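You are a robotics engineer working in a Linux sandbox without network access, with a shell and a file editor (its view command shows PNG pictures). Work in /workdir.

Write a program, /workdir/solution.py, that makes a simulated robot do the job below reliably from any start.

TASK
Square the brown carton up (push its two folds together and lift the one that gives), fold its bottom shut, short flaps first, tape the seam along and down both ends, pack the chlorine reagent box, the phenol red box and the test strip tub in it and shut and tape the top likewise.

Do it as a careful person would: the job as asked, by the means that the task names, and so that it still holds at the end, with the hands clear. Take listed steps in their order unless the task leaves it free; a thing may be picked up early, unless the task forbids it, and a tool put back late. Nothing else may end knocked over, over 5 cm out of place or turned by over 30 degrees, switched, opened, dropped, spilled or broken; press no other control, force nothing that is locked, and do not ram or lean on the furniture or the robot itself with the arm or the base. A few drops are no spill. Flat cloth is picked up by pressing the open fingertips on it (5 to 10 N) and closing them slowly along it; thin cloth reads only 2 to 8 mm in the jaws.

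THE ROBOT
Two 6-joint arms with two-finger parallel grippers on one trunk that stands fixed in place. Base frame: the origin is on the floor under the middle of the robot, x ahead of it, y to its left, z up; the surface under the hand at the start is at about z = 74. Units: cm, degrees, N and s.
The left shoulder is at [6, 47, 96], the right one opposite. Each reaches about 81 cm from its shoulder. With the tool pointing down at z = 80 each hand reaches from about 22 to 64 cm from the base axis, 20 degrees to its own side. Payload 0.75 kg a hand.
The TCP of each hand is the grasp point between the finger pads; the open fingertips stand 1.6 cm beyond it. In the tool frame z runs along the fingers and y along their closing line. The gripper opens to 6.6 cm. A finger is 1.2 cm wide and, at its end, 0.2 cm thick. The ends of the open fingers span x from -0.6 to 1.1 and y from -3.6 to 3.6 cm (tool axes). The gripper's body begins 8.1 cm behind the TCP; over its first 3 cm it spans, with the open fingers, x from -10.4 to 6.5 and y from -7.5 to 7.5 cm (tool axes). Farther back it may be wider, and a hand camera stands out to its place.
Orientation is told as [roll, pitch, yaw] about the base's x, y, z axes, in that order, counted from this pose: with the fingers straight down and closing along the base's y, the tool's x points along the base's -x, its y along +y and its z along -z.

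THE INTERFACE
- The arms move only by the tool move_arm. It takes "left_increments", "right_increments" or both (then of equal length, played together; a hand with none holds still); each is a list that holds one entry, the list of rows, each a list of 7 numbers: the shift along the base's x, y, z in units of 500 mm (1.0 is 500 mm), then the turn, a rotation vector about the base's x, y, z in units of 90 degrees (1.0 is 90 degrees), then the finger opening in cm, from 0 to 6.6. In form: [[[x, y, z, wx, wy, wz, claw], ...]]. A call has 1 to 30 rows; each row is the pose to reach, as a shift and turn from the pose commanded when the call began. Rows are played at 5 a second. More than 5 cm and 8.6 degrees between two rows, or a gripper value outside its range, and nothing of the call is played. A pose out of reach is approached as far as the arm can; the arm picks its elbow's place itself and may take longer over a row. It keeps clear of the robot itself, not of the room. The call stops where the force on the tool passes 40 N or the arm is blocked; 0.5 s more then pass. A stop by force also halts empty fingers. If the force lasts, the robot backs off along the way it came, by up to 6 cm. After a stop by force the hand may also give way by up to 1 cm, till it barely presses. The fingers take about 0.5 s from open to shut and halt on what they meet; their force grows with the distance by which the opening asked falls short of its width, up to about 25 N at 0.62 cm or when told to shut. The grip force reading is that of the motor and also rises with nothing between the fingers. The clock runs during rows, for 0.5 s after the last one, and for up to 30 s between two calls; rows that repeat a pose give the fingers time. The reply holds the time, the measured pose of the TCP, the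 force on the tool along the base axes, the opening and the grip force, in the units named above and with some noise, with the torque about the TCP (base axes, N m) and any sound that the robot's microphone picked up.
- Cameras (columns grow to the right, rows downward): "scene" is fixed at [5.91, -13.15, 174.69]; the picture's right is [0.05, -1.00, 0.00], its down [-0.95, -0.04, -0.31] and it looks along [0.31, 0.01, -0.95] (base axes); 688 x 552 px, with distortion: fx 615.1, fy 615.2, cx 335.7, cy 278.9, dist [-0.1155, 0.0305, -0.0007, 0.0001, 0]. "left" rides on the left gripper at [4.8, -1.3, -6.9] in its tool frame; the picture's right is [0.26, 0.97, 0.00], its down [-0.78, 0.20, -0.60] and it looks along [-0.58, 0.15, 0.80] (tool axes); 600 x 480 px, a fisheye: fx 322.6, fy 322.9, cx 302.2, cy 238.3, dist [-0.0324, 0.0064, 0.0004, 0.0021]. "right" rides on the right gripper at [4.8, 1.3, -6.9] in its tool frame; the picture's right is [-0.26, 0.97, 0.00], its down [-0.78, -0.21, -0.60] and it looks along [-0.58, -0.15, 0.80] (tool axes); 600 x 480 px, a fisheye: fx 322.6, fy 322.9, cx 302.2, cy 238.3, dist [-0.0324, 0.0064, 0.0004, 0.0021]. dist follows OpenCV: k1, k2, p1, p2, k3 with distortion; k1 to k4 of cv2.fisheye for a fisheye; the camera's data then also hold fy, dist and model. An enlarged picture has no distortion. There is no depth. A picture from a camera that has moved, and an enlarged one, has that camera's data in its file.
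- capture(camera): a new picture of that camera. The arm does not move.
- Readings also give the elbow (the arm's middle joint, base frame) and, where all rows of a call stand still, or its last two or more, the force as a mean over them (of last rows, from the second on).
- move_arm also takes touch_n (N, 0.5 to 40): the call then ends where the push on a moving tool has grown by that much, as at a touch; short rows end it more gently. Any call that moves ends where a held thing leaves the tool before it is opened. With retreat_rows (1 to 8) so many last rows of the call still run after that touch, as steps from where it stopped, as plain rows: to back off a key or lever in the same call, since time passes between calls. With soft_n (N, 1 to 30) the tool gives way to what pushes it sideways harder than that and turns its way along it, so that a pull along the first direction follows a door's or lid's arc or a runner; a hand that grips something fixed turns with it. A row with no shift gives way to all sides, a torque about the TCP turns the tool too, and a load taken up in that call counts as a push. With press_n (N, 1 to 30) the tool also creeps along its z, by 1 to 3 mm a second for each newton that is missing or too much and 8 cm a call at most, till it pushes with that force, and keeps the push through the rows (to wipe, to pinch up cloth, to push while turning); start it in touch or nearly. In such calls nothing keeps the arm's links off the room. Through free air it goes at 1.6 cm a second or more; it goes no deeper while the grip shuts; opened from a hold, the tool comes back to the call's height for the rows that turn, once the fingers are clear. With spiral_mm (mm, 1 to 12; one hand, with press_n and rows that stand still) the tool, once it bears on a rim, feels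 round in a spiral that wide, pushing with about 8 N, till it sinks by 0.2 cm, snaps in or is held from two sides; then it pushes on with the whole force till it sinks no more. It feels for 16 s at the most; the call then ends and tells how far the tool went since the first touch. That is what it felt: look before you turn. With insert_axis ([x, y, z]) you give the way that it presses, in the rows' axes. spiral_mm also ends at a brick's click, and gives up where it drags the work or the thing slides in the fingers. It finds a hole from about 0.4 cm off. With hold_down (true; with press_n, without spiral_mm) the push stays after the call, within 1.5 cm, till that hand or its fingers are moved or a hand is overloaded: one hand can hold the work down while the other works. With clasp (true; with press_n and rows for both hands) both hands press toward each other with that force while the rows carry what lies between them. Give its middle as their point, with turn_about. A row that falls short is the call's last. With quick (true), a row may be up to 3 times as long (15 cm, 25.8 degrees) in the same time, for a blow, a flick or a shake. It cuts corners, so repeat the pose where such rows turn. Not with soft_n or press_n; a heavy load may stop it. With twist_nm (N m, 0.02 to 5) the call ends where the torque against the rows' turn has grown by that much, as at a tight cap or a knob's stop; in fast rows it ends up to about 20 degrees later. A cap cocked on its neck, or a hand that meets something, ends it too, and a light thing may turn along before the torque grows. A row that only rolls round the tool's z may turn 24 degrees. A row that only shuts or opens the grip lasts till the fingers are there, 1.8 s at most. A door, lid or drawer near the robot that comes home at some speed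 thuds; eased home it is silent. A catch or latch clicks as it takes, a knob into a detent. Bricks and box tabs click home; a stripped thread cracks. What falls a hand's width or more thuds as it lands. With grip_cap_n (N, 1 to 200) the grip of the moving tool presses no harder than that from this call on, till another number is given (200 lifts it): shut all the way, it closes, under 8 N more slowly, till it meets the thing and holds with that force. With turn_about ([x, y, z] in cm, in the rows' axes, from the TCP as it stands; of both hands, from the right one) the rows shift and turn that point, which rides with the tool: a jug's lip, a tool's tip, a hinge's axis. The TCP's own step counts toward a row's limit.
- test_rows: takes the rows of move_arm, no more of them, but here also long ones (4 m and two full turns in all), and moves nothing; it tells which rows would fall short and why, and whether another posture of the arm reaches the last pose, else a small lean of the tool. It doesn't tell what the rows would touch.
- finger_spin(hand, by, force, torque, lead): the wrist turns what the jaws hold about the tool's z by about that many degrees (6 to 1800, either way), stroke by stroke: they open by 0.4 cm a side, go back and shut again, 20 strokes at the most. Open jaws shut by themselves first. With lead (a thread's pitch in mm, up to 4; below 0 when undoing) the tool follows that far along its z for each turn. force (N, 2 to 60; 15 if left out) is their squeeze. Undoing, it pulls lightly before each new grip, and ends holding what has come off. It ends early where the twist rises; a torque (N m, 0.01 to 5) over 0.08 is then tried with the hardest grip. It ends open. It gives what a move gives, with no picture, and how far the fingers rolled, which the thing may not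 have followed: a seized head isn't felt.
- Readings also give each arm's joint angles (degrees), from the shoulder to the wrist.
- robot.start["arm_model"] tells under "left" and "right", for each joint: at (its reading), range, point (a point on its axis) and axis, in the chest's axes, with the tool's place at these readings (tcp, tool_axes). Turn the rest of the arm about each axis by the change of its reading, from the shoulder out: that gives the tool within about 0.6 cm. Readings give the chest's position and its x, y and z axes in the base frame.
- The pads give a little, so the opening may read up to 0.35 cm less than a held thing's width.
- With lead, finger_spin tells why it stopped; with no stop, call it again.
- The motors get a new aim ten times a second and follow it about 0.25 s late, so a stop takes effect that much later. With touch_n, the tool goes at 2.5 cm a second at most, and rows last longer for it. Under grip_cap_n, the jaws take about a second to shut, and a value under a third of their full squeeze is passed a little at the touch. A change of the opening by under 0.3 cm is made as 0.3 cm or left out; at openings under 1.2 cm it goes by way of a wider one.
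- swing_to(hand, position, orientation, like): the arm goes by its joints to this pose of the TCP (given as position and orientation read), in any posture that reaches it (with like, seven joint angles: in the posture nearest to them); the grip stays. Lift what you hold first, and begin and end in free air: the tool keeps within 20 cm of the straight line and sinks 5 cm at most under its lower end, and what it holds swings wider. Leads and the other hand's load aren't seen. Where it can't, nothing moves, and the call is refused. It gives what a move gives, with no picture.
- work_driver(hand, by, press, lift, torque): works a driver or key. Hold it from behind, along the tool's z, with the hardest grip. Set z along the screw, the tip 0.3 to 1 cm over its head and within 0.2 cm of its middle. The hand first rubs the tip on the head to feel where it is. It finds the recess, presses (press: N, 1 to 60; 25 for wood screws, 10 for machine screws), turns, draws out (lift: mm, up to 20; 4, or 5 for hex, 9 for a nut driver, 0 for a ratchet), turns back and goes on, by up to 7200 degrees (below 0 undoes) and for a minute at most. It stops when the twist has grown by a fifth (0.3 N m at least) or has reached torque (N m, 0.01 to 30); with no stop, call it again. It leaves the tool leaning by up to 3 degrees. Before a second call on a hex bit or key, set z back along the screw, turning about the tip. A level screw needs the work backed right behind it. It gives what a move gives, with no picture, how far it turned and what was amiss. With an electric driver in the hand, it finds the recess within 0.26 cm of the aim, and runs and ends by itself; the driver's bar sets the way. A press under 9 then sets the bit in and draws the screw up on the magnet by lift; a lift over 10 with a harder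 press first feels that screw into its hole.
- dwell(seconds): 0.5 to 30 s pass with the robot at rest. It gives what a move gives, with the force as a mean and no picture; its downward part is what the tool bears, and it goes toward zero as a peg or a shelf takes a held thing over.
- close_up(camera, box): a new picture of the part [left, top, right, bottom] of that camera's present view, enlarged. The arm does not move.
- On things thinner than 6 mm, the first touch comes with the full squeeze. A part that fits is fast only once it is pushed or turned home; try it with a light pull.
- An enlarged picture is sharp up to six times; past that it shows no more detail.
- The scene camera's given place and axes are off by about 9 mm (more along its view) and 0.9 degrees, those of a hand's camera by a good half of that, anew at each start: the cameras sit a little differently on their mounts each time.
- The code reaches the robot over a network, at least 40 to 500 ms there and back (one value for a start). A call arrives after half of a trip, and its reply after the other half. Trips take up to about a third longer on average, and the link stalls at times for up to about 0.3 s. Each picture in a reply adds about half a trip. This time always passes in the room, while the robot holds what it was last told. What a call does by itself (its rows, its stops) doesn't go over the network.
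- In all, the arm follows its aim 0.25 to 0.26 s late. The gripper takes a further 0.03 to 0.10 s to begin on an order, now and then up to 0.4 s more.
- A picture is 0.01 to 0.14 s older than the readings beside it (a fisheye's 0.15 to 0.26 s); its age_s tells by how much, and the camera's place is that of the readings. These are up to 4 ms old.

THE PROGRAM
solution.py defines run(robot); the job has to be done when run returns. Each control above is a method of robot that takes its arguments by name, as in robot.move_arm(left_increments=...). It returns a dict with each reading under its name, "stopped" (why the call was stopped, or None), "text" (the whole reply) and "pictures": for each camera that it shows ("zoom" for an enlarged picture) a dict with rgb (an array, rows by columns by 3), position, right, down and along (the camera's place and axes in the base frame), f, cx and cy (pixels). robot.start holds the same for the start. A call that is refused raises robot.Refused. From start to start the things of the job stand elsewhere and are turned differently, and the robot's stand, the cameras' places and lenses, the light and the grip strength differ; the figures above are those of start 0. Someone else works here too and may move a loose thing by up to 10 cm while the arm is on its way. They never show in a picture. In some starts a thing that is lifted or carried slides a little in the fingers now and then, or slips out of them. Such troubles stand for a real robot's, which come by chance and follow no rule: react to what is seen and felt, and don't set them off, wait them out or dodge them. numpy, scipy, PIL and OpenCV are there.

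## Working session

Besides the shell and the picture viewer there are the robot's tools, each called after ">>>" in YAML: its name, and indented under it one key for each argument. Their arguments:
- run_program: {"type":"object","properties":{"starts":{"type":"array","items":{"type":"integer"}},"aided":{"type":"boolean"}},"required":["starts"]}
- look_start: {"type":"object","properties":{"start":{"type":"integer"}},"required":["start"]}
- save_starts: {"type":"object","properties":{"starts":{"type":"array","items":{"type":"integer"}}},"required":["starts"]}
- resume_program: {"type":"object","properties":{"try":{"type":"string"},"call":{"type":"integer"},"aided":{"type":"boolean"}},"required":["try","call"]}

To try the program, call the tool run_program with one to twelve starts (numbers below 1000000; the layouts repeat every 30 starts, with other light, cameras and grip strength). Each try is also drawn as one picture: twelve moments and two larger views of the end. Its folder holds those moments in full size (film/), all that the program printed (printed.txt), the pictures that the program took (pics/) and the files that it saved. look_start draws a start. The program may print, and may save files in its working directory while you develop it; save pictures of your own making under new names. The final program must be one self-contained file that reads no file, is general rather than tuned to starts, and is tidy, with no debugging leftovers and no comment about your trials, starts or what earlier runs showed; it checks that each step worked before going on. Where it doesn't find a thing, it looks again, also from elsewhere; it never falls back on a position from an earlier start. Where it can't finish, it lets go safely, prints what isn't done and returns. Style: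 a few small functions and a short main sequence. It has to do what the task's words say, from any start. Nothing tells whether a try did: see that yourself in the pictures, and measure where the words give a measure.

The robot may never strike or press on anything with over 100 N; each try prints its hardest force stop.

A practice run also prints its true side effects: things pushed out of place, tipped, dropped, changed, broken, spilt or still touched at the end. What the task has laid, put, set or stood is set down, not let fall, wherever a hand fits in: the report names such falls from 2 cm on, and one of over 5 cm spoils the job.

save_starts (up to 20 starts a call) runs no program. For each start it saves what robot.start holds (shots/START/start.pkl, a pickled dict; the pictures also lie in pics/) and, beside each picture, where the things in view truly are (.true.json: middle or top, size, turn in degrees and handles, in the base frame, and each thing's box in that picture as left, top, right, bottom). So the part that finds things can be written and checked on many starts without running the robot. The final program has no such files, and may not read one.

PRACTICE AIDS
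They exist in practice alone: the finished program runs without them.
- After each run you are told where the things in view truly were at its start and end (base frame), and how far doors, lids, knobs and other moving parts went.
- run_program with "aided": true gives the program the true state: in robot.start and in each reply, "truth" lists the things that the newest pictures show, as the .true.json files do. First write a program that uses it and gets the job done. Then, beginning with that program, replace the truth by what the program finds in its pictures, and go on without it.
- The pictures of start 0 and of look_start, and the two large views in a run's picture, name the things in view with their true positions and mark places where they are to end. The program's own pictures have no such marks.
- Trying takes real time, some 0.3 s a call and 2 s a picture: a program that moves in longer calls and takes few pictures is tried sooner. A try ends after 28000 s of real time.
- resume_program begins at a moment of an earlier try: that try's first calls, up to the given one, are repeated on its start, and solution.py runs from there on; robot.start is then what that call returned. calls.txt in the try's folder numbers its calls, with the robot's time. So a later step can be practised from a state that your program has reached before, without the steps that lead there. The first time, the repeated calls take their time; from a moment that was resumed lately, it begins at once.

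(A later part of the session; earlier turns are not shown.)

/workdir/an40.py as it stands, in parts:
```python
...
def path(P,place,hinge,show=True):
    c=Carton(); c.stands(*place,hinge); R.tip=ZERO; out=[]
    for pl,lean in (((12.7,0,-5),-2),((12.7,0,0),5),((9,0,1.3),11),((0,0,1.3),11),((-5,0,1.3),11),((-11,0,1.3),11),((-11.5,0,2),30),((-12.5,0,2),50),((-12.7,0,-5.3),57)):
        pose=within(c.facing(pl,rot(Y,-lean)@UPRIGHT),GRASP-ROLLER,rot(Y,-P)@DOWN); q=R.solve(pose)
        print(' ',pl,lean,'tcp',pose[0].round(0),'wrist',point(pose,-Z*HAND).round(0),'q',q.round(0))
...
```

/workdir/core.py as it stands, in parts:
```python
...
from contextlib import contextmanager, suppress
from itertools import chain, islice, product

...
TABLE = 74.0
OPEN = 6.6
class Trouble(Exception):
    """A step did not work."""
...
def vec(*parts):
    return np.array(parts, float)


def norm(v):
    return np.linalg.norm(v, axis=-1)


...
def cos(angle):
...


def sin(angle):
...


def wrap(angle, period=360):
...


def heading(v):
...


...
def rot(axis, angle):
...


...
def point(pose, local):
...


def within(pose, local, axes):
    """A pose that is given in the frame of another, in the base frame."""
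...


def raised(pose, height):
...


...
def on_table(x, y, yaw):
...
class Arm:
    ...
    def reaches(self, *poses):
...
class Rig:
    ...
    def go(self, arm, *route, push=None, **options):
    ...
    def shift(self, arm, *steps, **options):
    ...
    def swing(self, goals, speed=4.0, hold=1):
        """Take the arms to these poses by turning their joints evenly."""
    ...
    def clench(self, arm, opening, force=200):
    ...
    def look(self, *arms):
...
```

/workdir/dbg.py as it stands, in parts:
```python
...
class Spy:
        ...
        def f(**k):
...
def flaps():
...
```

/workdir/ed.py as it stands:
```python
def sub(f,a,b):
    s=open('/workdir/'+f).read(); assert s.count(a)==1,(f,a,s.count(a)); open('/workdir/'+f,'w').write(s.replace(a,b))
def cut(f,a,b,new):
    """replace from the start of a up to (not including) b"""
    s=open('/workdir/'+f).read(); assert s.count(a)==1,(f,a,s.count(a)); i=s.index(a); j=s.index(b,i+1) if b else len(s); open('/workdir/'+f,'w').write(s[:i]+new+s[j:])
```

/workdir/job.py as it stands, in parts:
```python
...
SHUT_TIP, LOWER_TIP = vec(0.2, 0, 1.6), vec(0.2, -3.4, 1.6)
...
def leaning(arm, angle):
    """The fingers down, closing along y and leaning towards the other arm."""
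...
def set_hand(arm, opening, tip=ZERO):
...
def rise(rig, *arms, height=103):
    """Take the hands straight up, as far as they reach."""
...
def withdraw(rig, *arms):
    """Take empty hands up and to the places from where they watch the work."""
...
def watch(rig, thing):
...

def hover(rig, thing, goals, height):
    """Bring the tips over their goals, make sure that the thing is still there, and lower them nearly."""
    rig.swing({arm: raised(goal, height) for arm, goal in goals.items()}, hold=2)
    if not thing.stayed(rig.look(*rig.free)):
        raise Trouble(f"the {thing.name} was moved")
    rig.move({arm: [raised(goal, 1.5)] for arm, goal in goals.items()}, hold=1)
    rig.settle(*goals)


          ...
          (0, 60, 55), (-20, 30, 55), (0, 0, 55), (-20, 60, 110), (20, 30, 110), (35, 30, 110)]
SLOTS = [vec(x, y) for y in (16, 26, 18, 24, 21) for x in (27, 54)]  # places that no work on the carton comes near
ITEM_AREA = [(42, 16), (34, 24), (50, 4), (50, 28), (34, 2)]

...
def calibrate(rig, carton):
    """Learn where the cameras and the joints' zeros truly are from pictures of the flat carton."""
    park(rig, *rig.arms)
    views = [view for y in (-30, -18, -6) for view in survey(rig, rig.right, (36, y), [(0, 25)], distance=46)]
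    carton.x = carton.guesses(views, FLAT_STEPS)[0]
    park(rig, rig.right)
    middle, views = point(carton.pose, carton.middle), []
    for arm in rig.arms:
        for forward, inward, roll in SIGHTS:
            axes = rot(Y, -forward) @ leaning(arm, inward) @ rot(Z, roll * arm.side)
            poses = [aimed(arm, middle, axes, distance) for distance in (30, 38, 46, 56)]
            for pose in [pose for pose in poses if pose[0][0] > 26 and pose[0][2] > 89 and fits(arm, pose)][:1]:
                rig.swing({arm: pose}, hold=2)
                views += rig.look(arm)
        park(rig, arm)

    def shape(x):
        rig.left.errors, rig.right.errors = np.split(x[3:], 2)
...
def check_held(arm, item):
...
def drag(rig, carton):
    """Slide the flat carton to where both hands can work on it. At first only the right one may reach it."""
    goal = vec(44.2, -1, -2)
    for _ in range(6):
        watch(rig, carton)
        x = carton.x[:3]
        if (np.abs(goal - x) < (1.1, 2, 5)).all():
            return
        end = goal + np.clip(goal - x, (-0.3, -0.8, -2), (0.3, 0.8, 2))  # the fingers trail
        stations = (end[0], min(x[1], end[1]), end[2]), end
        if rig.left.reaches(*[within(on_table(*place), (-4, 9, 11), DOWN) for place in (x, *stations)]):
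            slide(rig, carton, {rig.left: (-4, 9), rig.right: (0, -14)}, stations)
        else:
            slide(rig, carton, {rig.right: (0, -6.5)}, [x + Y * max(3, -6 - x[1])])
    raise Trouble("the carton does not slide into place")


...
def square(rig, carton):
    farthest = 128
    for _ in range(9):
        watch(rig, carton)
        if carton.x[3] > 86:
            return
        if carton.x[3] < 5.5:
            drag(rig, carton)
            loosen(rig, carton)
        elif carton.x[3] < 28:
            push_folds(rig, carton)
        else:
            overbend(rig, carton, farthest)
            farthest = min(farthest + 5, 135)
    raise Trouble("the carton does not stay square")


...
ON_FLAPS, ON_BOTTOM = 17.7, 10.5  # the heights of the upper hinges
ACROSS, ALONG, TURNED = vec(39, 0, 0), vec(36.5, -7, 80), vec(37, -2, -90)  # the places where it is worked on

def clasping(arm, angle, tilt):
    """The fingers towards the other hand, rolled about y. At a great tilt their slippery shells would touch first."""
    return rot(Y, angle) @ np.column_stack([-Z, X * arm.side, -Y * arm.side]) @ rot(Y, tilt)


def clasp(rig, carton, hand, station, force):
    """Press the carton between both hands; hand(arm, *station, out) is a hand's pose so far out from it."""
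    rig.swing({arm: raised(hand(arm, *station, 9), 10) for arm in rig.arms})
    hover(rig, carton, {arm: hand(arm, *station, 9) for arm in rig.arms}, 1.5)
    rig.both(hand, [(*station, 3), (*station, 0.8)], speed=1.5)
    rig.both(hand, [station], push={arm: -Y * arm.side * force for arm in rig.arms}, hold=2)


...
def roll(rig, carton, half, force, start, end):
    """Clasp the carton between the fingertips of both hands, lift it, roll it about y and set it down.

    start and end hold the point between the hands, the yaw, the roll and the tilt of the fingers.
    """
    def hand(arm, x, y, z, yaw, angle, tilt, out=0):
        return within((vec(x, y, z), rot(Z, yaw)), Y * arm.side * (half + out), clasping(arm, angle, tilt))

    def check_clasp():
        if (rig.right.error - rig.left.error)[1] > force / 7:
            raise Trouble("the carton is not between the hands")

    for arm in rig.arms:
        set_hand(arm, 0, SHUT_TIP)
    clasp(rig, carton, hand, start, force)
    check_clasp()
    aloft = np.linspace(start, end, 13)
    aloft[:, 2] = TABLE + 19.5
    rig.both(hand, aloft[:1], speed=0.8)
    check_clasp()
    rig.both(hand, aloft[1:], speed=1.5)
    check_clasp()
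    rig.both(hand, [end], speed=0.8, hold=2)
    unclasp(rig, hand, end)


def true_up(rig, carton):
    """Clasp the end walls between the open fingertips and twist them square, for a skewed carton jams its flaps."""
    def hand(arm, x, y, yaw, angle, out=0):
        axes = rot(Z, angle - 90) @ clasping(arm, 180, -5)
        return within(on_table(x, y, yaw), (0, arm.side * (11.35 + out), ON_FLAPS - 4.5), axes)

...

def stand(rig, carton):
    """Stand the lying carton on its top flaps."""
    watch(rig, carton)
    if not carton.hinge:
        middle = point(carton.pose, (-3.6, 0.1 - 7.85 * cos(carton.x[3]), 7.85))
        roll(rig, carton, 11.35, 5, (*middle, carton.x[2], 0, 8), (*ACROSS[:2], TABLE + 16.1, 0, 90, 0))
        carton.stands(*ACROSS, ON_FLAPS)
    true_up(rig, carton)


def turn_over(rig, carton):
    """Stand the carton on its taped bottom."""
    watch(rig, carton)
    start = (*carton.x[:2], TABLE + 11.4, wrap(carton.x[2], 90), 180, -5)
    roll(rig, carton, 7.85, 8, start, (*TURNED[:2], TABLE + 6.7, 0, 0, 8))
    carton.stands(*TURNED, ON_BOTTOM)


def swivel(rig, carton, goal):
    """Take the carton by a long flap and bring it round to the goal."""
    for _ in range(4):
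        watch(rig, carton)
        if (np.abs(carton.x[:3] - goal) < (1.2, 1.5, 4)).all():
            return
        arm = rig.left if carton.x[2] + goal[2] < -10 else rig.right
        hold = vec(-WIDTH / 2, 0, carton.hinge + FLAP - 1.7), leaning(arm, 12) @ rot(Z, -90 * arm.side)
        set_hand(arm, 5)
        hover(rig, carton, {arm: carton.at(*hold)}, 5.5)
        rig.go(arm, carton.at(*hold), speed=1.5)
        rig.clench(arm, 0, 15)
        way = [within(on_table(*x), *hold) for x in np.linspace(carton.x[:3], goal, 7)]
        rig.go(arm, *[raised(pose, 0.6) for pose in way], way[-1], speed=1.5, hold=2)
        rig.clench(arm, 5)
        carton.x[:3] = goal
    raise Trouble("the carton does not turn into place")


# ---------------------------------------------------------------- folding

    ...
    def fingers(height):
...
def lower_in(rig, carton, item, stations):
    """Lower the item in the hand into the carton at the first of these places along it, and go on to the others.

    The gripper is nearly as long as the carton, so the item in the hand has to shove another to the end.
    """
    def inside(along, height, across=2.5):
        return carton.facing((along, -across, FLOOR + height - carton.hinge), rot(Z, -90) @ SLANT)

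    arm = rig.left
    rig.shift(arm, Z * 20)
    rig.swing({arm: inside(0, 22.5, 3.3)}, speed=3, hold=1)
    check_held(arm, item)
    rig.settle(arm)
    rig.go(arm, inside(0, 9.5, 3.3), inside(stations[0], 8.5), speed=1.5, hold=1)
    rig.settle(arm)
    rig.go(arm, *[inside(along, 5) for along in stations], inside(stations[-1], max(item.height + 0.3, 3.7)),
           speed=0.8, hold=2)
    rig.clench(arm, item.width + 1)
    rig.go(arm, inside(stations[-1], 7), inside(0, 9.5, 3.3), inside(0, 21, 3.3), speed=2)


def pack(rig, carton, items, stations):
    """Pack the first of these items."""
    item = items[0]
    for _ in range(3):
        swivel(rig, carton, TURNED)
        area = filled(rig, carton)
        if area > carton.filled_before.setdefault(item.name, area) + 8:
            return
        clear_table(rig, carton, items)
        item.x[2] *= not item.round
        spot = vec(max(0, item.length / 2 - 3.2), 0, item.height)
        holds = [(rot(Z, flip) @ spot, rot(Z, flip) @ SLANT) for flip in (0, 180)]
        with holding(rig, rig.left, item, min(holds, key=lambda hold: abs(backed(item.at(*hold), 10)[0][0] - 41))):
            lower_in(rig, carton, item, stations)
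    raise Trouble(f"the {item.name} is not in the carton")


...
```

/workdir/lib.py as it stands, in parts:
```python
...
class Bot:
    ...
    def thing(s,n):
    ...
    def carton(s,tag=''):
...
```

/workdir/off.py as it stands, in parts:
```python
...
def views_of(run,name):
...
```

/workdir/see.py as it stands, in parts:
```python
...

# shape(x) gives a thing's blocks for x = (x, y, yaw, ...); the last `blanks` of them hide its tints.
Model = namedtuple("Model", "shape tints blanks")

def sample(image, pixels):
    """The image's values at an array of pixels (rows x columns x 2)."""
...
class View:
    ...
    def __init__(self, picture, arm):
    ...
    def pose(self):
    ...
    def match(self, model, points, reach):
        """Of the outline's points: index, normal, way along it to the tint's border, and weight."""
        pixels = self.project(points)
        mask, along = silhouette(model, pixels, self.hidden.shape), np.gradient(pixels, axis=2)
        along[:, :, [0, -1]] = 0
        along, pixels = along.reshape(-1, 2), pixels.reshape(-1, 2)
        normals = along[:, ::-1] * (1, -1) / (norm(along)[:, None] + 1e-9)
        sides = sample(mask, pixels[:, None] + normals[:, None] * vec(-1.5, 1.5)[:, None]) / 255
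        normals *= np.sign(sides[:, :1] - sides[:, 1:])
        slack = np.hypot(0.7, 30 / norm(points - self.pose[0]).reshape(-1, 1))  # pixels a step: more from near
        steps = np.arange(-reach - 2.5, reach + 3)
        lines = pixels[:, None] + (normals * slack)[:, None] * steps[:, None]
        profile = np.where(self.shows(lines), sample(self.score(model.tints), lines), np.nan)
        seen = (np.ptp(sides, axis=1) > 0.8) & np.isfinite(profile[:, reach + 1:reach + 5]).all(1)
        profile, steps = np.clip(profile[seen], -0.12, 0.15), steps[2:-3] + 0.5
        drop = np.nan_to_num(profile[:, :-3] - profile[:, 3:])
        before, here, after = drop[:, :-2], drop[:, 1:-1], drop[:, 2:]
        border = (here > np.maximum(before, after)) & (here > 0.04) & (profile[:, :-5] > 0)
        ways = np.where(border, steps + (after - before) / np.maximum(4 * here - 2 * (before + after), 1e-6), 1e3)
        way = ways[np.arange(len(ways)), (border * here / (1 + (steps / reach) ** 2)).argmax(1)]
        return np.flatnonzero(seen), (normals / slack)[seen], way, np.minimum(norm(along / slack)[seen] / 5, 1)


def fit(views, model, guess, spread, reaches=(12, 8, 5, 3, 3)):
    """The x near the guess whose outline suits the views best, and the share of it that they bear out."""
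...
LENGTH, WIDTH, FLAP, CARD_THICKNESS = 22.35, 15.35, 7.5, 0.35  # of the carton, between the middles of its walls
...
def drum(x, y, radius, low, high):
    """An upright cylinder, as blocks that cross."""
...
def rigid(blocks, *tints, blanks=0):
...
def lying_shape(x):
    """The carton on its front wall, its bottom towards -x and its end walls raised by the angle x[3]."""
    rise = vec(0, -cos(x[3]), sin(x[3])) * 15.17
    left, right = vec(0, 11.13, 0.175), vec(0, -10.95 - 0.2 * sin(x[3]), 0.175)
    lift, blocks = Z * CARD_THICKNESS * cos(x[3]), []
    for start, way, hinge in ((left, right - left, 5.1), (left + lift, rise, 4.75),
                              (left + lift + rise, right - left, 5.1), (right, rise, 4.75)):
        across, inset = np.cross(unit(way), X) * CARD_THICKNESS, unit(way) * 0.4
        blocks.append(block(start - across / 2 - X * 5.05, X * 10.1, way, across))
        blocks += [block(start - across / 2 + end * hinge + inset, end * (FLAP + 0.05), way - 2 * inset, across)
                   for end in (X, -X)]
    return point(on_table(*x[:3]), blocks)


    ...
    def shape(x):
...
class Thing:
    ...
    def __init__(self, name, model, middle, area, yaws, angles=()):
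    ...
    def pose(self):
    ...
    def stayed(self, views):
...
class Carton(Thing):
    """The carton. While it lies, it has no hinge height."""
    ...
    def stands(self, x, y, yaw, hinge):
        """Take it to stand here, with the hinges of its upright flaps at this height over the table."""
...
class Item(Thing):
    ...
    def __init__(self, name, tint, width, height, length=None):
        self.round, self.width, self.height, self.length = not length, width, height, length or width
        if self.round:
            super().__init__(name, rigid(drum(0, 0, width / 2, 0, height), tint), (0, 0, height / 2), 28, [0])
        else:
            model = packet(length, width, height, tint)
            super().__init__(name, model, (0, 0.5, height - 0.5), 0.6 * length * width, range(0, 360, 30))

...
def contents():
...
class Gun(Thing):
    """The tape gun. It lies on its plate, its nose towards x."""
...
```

View /workdir/v/m.jpg

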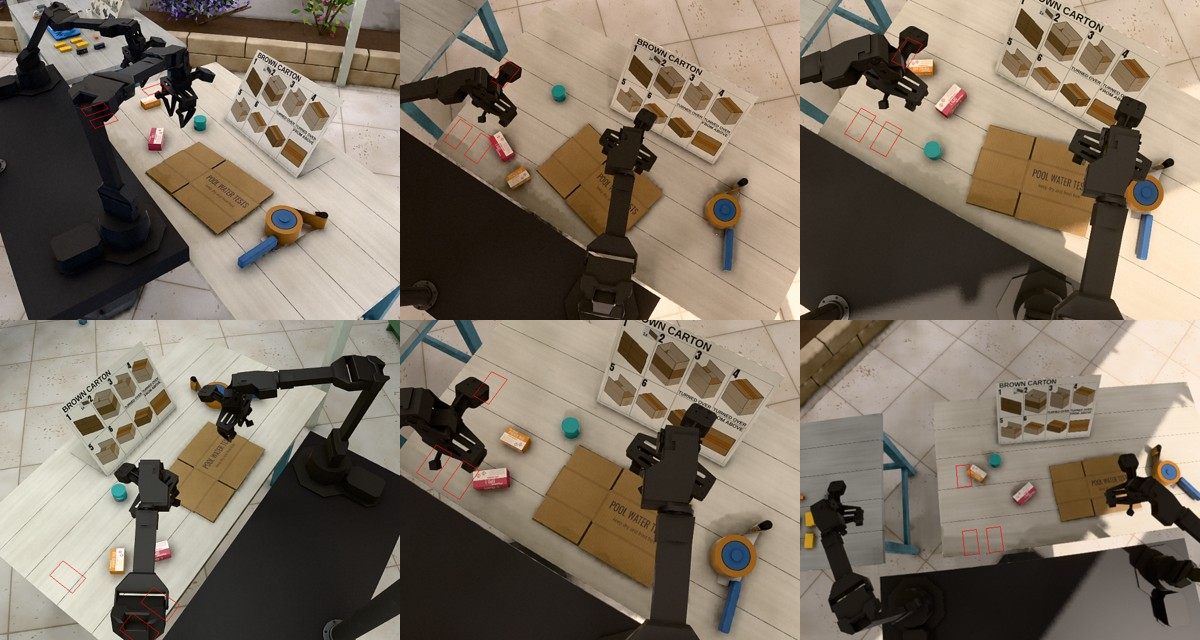

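```bash
cd /workdir; cp job.py old2/job_113.py; cp see.py old2/see_113.py; cat > /tmp/e.py <<'EOF'
import sys; sys.path.insert(0,'/workdir')
from ed import *
sub('job.py','''SLOTS = [vec(x, y) for y in (16, 26, 18, 24, 21) for x in (27, 54)]  # places that no work on the carton comes near
''','''SLOTS = vec((27, 16), (27, 26), (56, 26), (27, 18), (27, 24), (56, 28), (56, 24), (27, 21))  # clear of the work
''')
sub('job.py','''def hover(rig, thing, goals, height):''','''def check_stayed(rig, thing, *arms):
    if not thing.stayed(rig.look(*arms)):
        raise Trouble(f"the {thing.name} was moved")


def hover(rig, thing, goals, height):''')
sub('job.py','''    if not thing.stayed(rig.look(*rig.free)):
        raise Trouble(f"the {thing.name} was moved")
''','''    check_stayed(rig, thing, *rig.free)
''')
# squaring
sub('job.py','''        if carton.x[3] > 86:
            return
''','''        if carton.x[3] > 76:
            return
''')
sub('see.py','''    rise = vec(0, -cos(x[3]), sin(x[3])) * 15.17
    left, right = vec(0, 11.13, 0.175), vec(0, -10.95 - 0.2 * sin(x[3]), 0.175)
''','''    rise = vec(0, -cos(x[3]), abs(sin(x[3]))) * 15.17
    left, right = vec(0, 11.13, 0.175), vec(0, -10.95 - rise[2] / 75, 0.175)
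''')
sub('job.py','''        watch(rig, carton)
        if carton.x[3] > 76:''','''        watch(rig, carton)
        carton.x[3] = abs(carton.x[3])
        if carton.x[3] > 76:''')
# roll
cut('job.py','def clasping(','def clasp(','''def clasping(arm, angle, dip):
    """The fingers towards the other hand, rolled about y. At a great dip their slippery shells would touch first."""
    return rot(X, arm.side * dip) @ rot(Y, angle) @ np.column_stack([-Z, X * arm.side, -Y * arm.side])


''')
sub('job.py','''the yaw, the roll and the tilt of the fingers.
    """
    def hand(arm, x, y, z, yaw, angle, tilt, out=0):
        return within((vec(x, y, z), rot(Z, yaw)), Y * arm.side * (half + out), clasping(arm, angle, tilt))
''','''the yaw, the roll and the dip of the fingers.
    """
    def hand(arm, x, y, z, yaw, angle, dip, out=0):
        return within((vec(x, y, z), rot(Z, yaw)), Y * arm.side * (half + out), clasping(arm, angle, dip))
''')
sub('job.py','''    for arm in rig.arms:
        set_hand(arm, 0, SHUT_TIP)
    clasp(rig, carton, hand, start, force)''','''    clasp(rig, carton, hand, start, force)''')
sub('job.py','clasping(arm, 180, -5)','clasping(arm, 180, 5)')
cut('job.py','def stand(','def swivel(','''def stand(rig, carton):
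    """Stand the lying carton on its top flaps. The open right fingers keep it from swinging and from folding up."""
    if not carton.hinge:
        watch(rig, carton)
        set_hand(rig.left, 0, SHUT_TIP)
        set_hand(rig.right, OPEN, SHUT_TIP)
        start = (*point(carton.pose, (0, 0.1 - 4.5 * cos(carton.x[3]), 9.3)), carton.x[2], 90, 6)
        roll(rig, carton, 11.35, 7, start, (ACROSS[0] + 1.45, ACROSS[1], TABLE + 12.55, 0, 180, 5))
        carton.stands(*ACROSS, ON_FLAPS)
    true_up(rig, carton)


def turn_over(rig, carton):
    """Stand the carton on its taped bottom."""
    watch(rig, carton)
    for arm in rig.arms:
        set_hand(arm, 0, SHUT_TIP)
    start = (*carton.x[:2], TABLE + 11.4, wrap(carton.x[2], 90), 180, 5)
    roll(rig, carton, 7.85, 8, start, (*TURNED[:2], TABLE + 6.7, 0, 0, 8))
    carton.stands(*TURNED, ON_BOTTOM)


''')
cut('job.py','def swivel(','# ---------------------------------------------------------------- folding','''def ways_to_swivel(rig, carton, stations):
    """For each hand and long flap, the hand's poses at as many of the stations as it reaches."""
    for arm, side in product(rig.arms[::1 if stations[3, 2] < -5 else -1], (-1, 1)):
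        hold = vec(side * WIDTH / 2, 0, carton.hinge + FLAP - 1.7), leaning(arm, 12) @ rot(Z, -90 * arm.side)
        way = [within(on_table(*x), *hold) for x in stations]
        yield arm, list(takewhile(lambda pose: arm.reaches(pose, raised(pose, 5.5)), way))


def swivel(rig, carton, goal):
    """Take the carton by a long flap and bring it round to the goal."""
    for _ in range(5):
        watch(rig, carton)
        if (np.abs(carton.x[:3] - goal) < (1.2, 1.5, 4)).all():
            return
        stations = np.linspace(carton.x[:3], goal, 7)
        arm, way = max(ways_to_swivel(rig, carton, stations), key=lambda choice: len(choice[1]))
        if not way:
            break
        set_hand(arm, 5)
        hover(rig, carton, {arm: way[0]}, 5.5)
        rig.go(arm, way[0], speed=1.5)
        rig.clench(arm, 0, 15)
        rig.go(arm, *[raised(pose, 0.6) for pose in way], way[-1], speed=1.5, hold=2)
        rig.clench(arm, 5)
        carton.x[:3] = stations[len(way) - 1]
    raise Trouble("the carton does not turn into place")


''')
sub('core.py','import chain, islice, product','import chain, islice, product, takewhile')
# pack
sub('job.py','''    rig.shift(arm, Z * 20)
    rig.swing({arm: inside(0, 22.5, 3.3)}, speed=3, hold=1)
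    check_held(arm, item)
''','''    rig.shift(arm, Z * 23)
    rig.swing({arm: inside(0, 26, 3.3)}, speed=3, hold=2)
    check_held(arm, item)
    check_stayed(rig, carton, rig.right)
''')
sub('job.py','inside(stations[-1], max(item.height + 0.3, 3.7)),\n           speed=0.8, hold=2)','inside(stations[-1], max(item.nape + 0.3, 3.7)),\n           speed=0.8, hold=2)')
sub('job.py','''        spot = vec(max(0, item.length / 2 - 3.2), 0, item.height)
''','''        withdraw(rig, rig.right)
        spot = vec(max(0, item.length / 2 - 3.2), 0, item.nape)
''')
sub('see.py','''        if self.round:
            super().__init__(name, rigid(drum(0, 0, width / 2, 0, height), tint), (0, 0, height / 2), 28, [0])
''','''        self.nape = min(height, 4)  # the height at which it is held for packing
        if self.round:
            self.proof = 0.35  # it may have toppled
            super().__init__(name, rigid(drum(0, 0, width / 2, 0, height), tint), (0, 0, height / 2), 28, [0])
''')
# slivers
sub('see.py','''        sides = sample(mask, pixels[:, None] + normals[:, None] * vec(-1.5, 1.5)[:, None]) / 255
        normals *= np.sign(sides[:, :1] - sides[:, 1:])
        slack = np.hypot(0.7, 30 / norm(points - self.pose[0]).reshape(-1, 1))  # pixels a step: more from near
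''','''        slack = np.hypot(0.7, 30 / norm(points - self.pose[0]).reshape(-1, 1))  # pixels a step: more from near
        sides, wide = (sample(mask, pixels[:, None] + way[:, None] * vec(-1, 1)[:, None]) / 255 @ (1, -1)
                       for way in (normals * 1.5, normals * slack * SLIVER))
        normals *= np.sign(sides)[:, None]
''')
sub('see.py','''        seen = (np.ptp(sides, axis=1) > 0.8) & np''','''        seen = (sides * wide > 0.75) & np''')
sub('see.py','''
# shape(x) gives''','''SLIVER = 3.5  # stripes of a silhouette that are narrower than so many pixels do not show

# shape(x) gives''')
EOF
python3 /tmp/e.py; cat > reg2.py <<'EOF'
import sys
from off import *
import off
from multiprocessing import Pool
def truex(d):
    kn=d['known']; n=d['name']
    if n=='carton':
        if len(d['x'])==4: t=kn['brown carton']; return vec(*t['centre'][:2],t['yaw']+90)
        l,r=(vec(*kn[f'brown carton {s} wall']['centre']) for s in('left','right')); return vec(*(l+r)[:2]/2,d['x'][2]+wrap(heading(l-r)-90-d['x'][2],180))
    t=kn['blue tape gun' if n=='tape gun' else n]; return vec(*t['centre'][:2],t['yaw'])
def one(f):
    run,n=f.split('/')[-2:]; V,d=views_of(run,n[:-4])
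    if not V: return
    try: t=truex(d)
    except KeyError: return
    if d['name']=='carton':
        th=Carton()
        if d.get('hinge'): th.stands(0,0,0,d['hinge'])
    else: th={i.name:i for i in contents()+[Gun()]}[d['name']]
    x0=d['x'].copy()
    if norm(x0[:2]-t[:2])>2: return
    if len(x0)==4: x0[3]=abs(x0[3])
    out=[]
    for S in SL:
        off.SLIVER=S; x,s=fit(V,th.model,x0,th.spread); out.append((s,*(x[:2]-t[:2]),0 if 'tub' in th.name else wrap(x[2]-t[2])))
    return run,th.name[:6]+str(len(x0))+'_%d'%min(len(V),2),n,np.array(out)
SL=[float(a) for a in sys.argv[2:]]
fs=sorted(glob.glob(f'runs/{sys.argv[1]}*/f0*.pkl'))
with Pool(2) as p: Rs=[r for r in p.map(one,fs) if r]
for kind in sorted({r[1] for r in Rs}):
    A=np.array([r[3]-np.c_[np.zeros(len(SL)),np.median([q[3][:,1:3] for q in Rs if q[0]==r[0]],axis=0),np.zeros(len(SL))] for r in Rs if r[1]==kind])
    print(kind,len(A),*['| s%.2f/%.2f/%.2f d%.2f/%.2f a%.1f/%.1f'%(*np.percentile(A[:,k,0],[0,10,50]),*np.percentile(norm(A[:,k,1:3]),[50,97]),*np.percentile(abs(A[:,k,3]),[50,97])) for k in range(len(SL))])
EOF
time python3 reg2.py 113 1 2.5 3.5
```

```text
carton4_2 79 | s0.31/0.62/0.93 d0.10/0.38 a0.3/1.1 | s0.31/0.64/0.93 d0.11/0.34 a0.3/1.3 | s0.31/0.64/0.93 d0.11/0.33 a0.3/1.3
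carton8_1 4 | s0.73/0.76/0.85 d0.10/0.20 a0.4/2.6 | s0.73/0.76/0.85 d0.12/0.26 a0.4/2.6 | s0.73/0.76/0.85 d0.12/0.25 a0.4/2.6
carton8_2 100 | s0.15/0.71/0.81 d0.20/0.59 a0.7/2.8 | s0.18/0.71/0.83 d0.19/0.52 a0.7/3.4 | s0.17/0.71/0.82 d0.18/0.57 a0.7/3.0
chlori3_1 24 | s0.36/0.38/0.86 d0.08/0.23 a0.3/0.8 | s0.41/0.51/0.86 d0.08/0.25 a0.3/0.8 | s0.73/0.76/0.86 d0.08/0.25 a0.3/0.8
chlori3_2 9 | s0.79/0.81/0.88 d0.09/0.21 a0.7/1.2 | s0.79/0.79/0.87 d0.09/0.22 a0.5/1.2 | s0.79/0.79/0.87 d0.08/0.22 a0.5/1.2
phenol3_1 70 | s0.00/0.00/0.69 d0.12/0.66 a0.6/1.7 | s0.00/0.00/0.78 d0.13/0.66 a0.6/1.6 | s0.00/0.00/0.85 d0.13/0.66 a0.6/1.6
phenol3_2 30 | s0.29/0.35/0.39 d0.05/0.17 a0.5/1.7 | s0.34/0.39/0.42 d0.04/0.16 a0.5/1.5 | s0.42/0.46/0.51 d0.04/0.16 a0.5/1.5
tape g3_1 5 | s0.89/0.89/0.91 d0.54/0.67 a0.2/0.6 | s0.89/0.89/0.90 d0.55/0.67 a0.2/0.6 | s0.89/0.89/0.90 d0.55/0.66 a0.2/0.6
tape g3_2 4 | s0.90/0.91/0.94 d0.57/0.58 a0.1/0.7 | s0.92/0.92/0.95 d0.57/0.58 a0.1/0.7 | s0.92/0.92/0.95 d0.56/0.58 a0.1/0.7
test s3_1 39 | s0.38/0.45/0.69 d0.16/0.47 a0.0/0.0 | s0.39/0.46/0.71 d0.17/0.46 a0.0/0.0 | s0.39/0.46/0.71 d0.17/0.46 a0.0/0.0
test s3_2 15 | s0.54/0.75/0.85 d0.19/0.26 a0.0/0.0 | s0.53/0.78/0.83 d0.22/0.29 a0.0/0.0 | s0.53/0.78/0.83 d0.21/0.29 a0.0/0.0
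real	0m46.133s
user	1m22.993s
sys	0m4.253s
```

```bash
cd /workdir && wc -l core.py see.py job.py main.py dbg.py && cat core.py
```

```text
  326 core.py
  335 see.py
  760 job.py
   32 main.py
  143 dbg.py
 1596 total
"""Square a carton up, shut and tape its bottom, pack three things, shut and tape its top.

Lengths are in cm, angles in degrees and forces in N. A pose is (position, axes) in the base frame.
"""
import re
from collections import namedtuple
from contextlib import contextmanager, suppress
from itertools import chain, islice, product, takewhile

import cv2
import numpy as np
from scipy.spatial.transform import Rotation

X, Y, Z = np.eye(3)
ZERO = np.zeros(3)
DOWN = np.diag([-1.0, 1.0, -1.0])
TABLE = 74.0
OPEN = 6.6


class Trouble(Exception):
    """A step did not work."""


# ---------------------------------------------------------------- geometry

def vec(*parts):
    return np.array(parts, float)


def norm(v):
    return np.linalg.norm(v, axis=-1)


def unit(v):
    return np.asarray(v, float) / norm(v)


def cos(angle):
    return np.cos(np.radians(angle))


def sin(angle):
    return np.sin(np.radians(angle))


def wrap(angle, period=360):
    return (angle + period / 2) % period - period / 2


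def heading(v):
    return np.degrees(np.arctan2(v[1], v[0]))


def turn(vector):
    return cv2.Rodrigues(np.radians(vector))[0]


def rot(axis, angle):
    return turn(axis * angle)


def rotvec(R):
    return Rotation.from_matrix(R).as_rotvec(degrees=True)


def point(pose, local):
    return pose[0] + np.asarray(local) @ pose[1].T


def within(pose, local, axes):
    """A pose that is given in the frame of another, in the base frame."""
    return point(pose, local), pose[1] @ axes


def raised(pose, height):
    return pose[0] + Z * height, pose[1]


def backed(pose, distance):
    return point(pose, -Z * distance), pose[1]


def on_table(x, y, yaw):
    return vec(x, y, TABLE), rot(Z, yaw)


def between(a, b, share):
    """The pose that lies this share of the way from a to b."""
    return a[0] + (b[0] - a[0]) * share, turn(rotvec(b[1] @ a[1].T) * share) @ a[1]


def gap(a, b):
    """The distance and the angle between two poses."""
    return norm(b[0] - a[0]), norm(rotvec(b[1] @ a[1].T))


# ---------------------------------------------------------------- arms

UPPER, FORE, HAND, CRANK = 30.58, 30.0, 19.97, 11.24
JOINT_RANGE = np.array([[-170, 170], [-100, 67], [26, 170], [-170, 170], [10, 122], [-170, 170]])
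STIFFNESS = vec(90, 300, 235, 70, 180, 13)  # N m a radian
FLANGE = np.array([[0.0, 0, 1], [0, 1, 0], [-1, 0, 0]])


class Arm:
    """One arm: its kinematics, its readings and the lag of its soft joints. Its poses are those of its tip."""

    def __init__(self, name, reply):
        self.name = name
        self.side = 1 if name == "left" else -1
        self.shoulder = vec(6, 47 * self.side, 96)
        self.errors = np.zeros(15)  # the camera's place and axes, the joints' zeros, the shoulder's place
        self.whites = []  # the table's colour in its camera's pictures
        self.grip = OPEN
        self.tip, self.push = ZERO, ZERO  # the point of the tool that does the work, and the force it is to exert
        self.load_at, self.load = ZERO, ZERO  # the same for a weight that is carried
        self.read(reply)
        self.rebase()

    def read(self, reply):
        R = Rotation.from_euler("xyz", reply[self.name + "_orientation"], degrees=True).as_matrix() @ DOWN
        self.q = self.inverse(vec(*reply[self.name + "_position"]), R)
        self.width = reply[self.name + "_grip_width"]

    def rebase(self):
        """Take the measured pose as the one wanted."""
        self.joints = self.turning_point = self.q
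        self.lagging, self.trim, self.push = vec(0, -0.7, -0.1, 0, 0, 0), np.zeros(6), ZERO
        self.command = self.forward(self.q - self.lag(self.q))

    def forward(self, q):
        R = rot(Z, -self.side * q[0]) @ rot(Y, q[1])
        wrist = self.shoulder + R @ vec(sin(CRANK), 0, cos(CRANK)) * UPPER
        R = R @ rot(Y, q[2] - 90)
        wrist = wrist + R[:, 0] * FORE
        R = R @ rot(X, -self.side * q[3]) @ rot(Y, q[4]) @ rot(X, -self.side * q[5]) @ FLANGE
        return wrist + R[:, 2] * HAND, R

    def inverse(self, p, R):
        """The joints for a pose of the TCP, with the elbow up and the wrist bent forward."""
        d = p - R[:, 2] * HAND - self.shoulder
        reach, span = norm(d[:2]), norm(d)
        bend = np.arccos(np.clip((UPPER ** 2 + span ** 2 - FORE ** 2) / (2 * UPPER * span), -1, 1))
        upper = heading((reach, d[2])) + np.degrees(bend)
        fore = heading((reach - UPPER * cos(upper), d[2] - UPPER * sin(upper)))
        wrist = (rot(Z, heading(d)) @ rot(Y, -fore)).T @ R @ FLANGE.T
        a, b, c = Rotation.from_matrix(wrist).as_euler("XYX", degrees=True)
        s = -self.side
        return vec(s * heading(d), 90 - CRANK - upper, CRANK + upper - fore, s * a, b, s * c)

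    def pose_at(self, q, tip=ZERO):
        """Where this point of the tool truly is at these readings."""
        p, R = self.forward(q + self.errors[6:12])
        return p + self.errors[12:] + R @ tip, R

    def solve(self, pose):
        return self.inverse(point(pose, -self.tip) - self.errors[12:], pose[1]) - self.errors[6:12]

    def reaches(self, *poses):
        return all(((q > JOINT_RANGE[:, 0]) & (q < JOINT_RANGE[:, 1])).all() for q in map(self.solve, poses))

    @property
    def pose(self):
        return self.pose_at(self.q, self.tip)

    @property
    def aim(self):
        return self.pose_at(self.joints, self.tip)

    @property
    def error(self):
        return self.pose[0] - self.aim[0]

    def lag(self, q):
        """How far the joints rest from their command, through gravity and friction."""
        elbow = cos(q[1] + q[2] - 90)
        shoulder = elbow + 1.58 * sin(q[1] + CRANK)
        sag = vec(0, 0.53 * shoulder, 0.38 * elbow, 0, 0, 0)
        friction = vec(0.12, 0.39 * shoulder + 0.09, 0.36 * elbow + 0.1, 0.14, 0.14, 0.14)
        return sag + friction * self.lagging

    def give(self, q, force, at):
        """How far the command must lead the joints for this point of the tool to exert a force."""
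        if not force.any():
            return 0
        points = np.array([self.pose_at(q + step, at)[0] for step in np.eye(7, 6, -1) * 0.1])
        return np.degrees((points[1:] - points[0]) @ force / 100 / np.radians(0.1) / STIFFNESS)

    def lead(self, q):
        """Set the command that brings the joints to these readings, coming from the last ones."""
        moved = np.abs(q - self.turning_point) > 0.06
        self.lagging = np.where(moved, np.sign(self.turning_point - q), self.lagging)
        self.turning_point = np.where(moved, q, self.turning_point)
        self.trim = self.trim * np.exp(-np.abs(q - self.joints) / 15)
        self.joints = q
        strain = self.give(q, self.push, self.tip) + self.give(q, self.load, self.load_at)
        self.command = self.forward(q - self.lag(q) + self.trim + strain)

    def correct(self):
        """Make the next command take up what the joints still lack."""
        lack = self.joints - self.q
        off = np.abs(lack) > 0.08
        same_way = np.sign(lack) == -self.lagging
        self.trim = np.clip(self.trim + np.where(off, np.where(same_way, lack, 0.4 * lack), 0), -2, 2)
        self.lagging = np.where(off, -np.sign(lack), self.lagging)

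    def resync(self):
        """After a long move in free air, put what is amiss down to the reckoning of the command."""
        (p, R), (wanted, axes) = self.forward(self.q), self.forward(self.joints)
        self.command = self.command[0] + p - wanted, R @ axes.T @ self.command[1]


class Rig:
    """The robot: both arms and their cameras."""

    def __init__(self, robot):
        self.robot = robot
        self.left, self.right = self.arms = Arm("left", robot.start), Arm("right", robot.start)
        self.rips = 0  # how often tape was heard to come off the roll

    @property
    def free(self):
        return [arm for arm in self.arms if not arm.load.any()]

    def take(self, reply):
        for arm in self.arms:
            arm.read(reply)
        self.rips += sum(line.count("rip") for line in reply["text"].splitlines() if line.startswith("heard"))
        hindrance = "a pose is out of reach" if "hand out of reach" in reply["text"] else reply["stopped"]
        if hindrance and "left the tool" not in hindrance:
            for arm in self.arms:
                arm.rebase()
            raise Trouble(hindrance)

    def send(self, arms, commands, **options):
        """Go on from the first of these commands through the others. Something sliding off a finger is no hindrance."""
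        steps = commands[:1]
        for command in commands[1:]:
            legs = list(zip(steps[-1], command))
            parts = int(np.max([gap(*leg) for leg in legs] / vec(4.7, 8.2))) + 1
            steps += [[between(*leg, (k + 1) / parts) for leg in legs] for k in range(parts)]
        while steps[1:]:
            call = {}
            for arm, ((p, R), *poses) in zip(arms, zip(*steps[:31])):
                rows = [[*(to - p) / 50, *rotvec(axes @ R.T) / 90, arm.grip] for to, axes in poses]
                call[arm.name + "_increments"] = [np.array(rows).tolist()]
            reply = self.robot.move_arm(**call, **options)
            self.take(reply)
            if reply["stopped"]:
                row = re.search(r"row (\d+)", reply["stopped"])
                rest = steps[int(row[1]) if row else len(rows):]
                return self.send(arms, [[arm.forward(arm.q) for arm in arms], *rest], **options)
            steps = steps[30:]

    def play(self, tracks, hold=0, push=None, **options):
        """Play rows of joint readings for one or both arms, while their pushes change evenly."""
        n = max(len(rows) for rows in tracks.values())
        pushes = {arm: np.linspace(arm.push, (push or {}).get(arm, arm.push), n + 1)[1:] for arm in tracks}
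        commands = [[arm.command for arm in tracks]]
        for i in range(n):
            for arm, rows in tracks.items():
                arm.push = pushes[arm][i]
                arm.lead(rows[i])
            commands.append([arm.command for arm in tracks])
        self.send(list(tracks), commands + commands[-1:] * hold, **options)

    def move(self, routes, speed=3.0, push=None, **options):
        """Lead the tips together, straight from pose to pose of their routes, by so many cm a row."""
        change = max([norm(force - arm.push) for arm, force in (push or {}).items()], default=0)
        stations = list(zip(*([arm.aim, *route] for arm, route in routes.items())))
        tracks = {arm: [] for arm in routes}
        for starts, ends in zip(stations, stations[1:]):
            distance, angle = np.max([gap(a, b) for a, b in zip(starts, ends)], axis=0)
            n = int(np.ceil(max(0.5, distance / speed, angle / min(6, 4 * speed), change / 2.5 / len(stations[1:]))))
            for arm, a, b in zip(routes, starts, ends):
                tracks[arm] += [arm.solve(between(a, b, (i + 1) / n)) for i in range(n)]
        self.play(tracks, push=push, **options)

    def go(self, arm, *route, push=None, **options):
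        self.move({arm: route or [arm.aim]}, push=None if push is None else {arm: push}, **options)

    def both(self, pose, stations, **options):
        """Move both arms through the poses that pose(arm, *station) gives."""
        self.move({arm: [pose(arm, *station) for station in stations] for arm in self.arms}, **options)

    def shift(self, arm, *steps, **options):
        self.go(arm, *[(arm.aim[0] + step, arm.aim[1]) for step in np.cumsum(steps, axis=0)], **options)

    def swing(self, goals, speed=4.0, hold=1):
        """Take the arms to these poses by turning their joints evenly."""
        ways = {arm: np.linspace(arm.joints, arm.solve(goal), 11) for arm, goal in goals.items()}
        steps = [gap(arm.forward(a), arm.forward(b)) for arm, way in ways.items() for a, b in zip(way, way[1:])]
        n = int(np.ceil(10 * max(0.05, np.max(steps / vec(speed, 1.8 * speed)))))
        self.play({arm: np.linspace(way[0], way[-1], n + 1)[1:] for arm, way in ways.items()}, hold)

    def settle(self, *arms):
        """In free air, bring the measured poses to the wanted ones."""
        for _ in range(3):
            off = [arm for arm in arms if norm(arm.error) > 0.12]
            if not off:
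                return
            for arm in off:
                arm.correct()
            self.move({arm: [arm.aim] for arm in off}, hold=1)

    def bear(self, arm, force, most):
        """Advance the tip along a force till it exerts it."""
        way, start = unit(force), arm.aim[0]
        while (arm.aim[0] - start) @ way < most:
            before = arm.pose[0]
            self.shift(arm, way * (max(arm.error @ way, 0) + 0.35), push=force, hold=2)
            lack = -arm.error @ way
            if lack > (0.25 if (arm.pose[0] - before) @ way < 0.1 else 0.7):
                return self.shift(arm, -way * lack)
        raise Trouble(f"the {arm.name} hand met nothing")

    def clench(self, arm, opening, force=200):
        arm.grip = opening
        self.go(arm, hold=5, grip_cap_n=force)

    def wait(self, seconds):
        self.take(self.robot.dwell(seconds=seconds))

    def look(self, *arms):
        return [View(self.robot.capture(camera=arm.name)["pictures"][arm.name], arm) for arm in arms]
```

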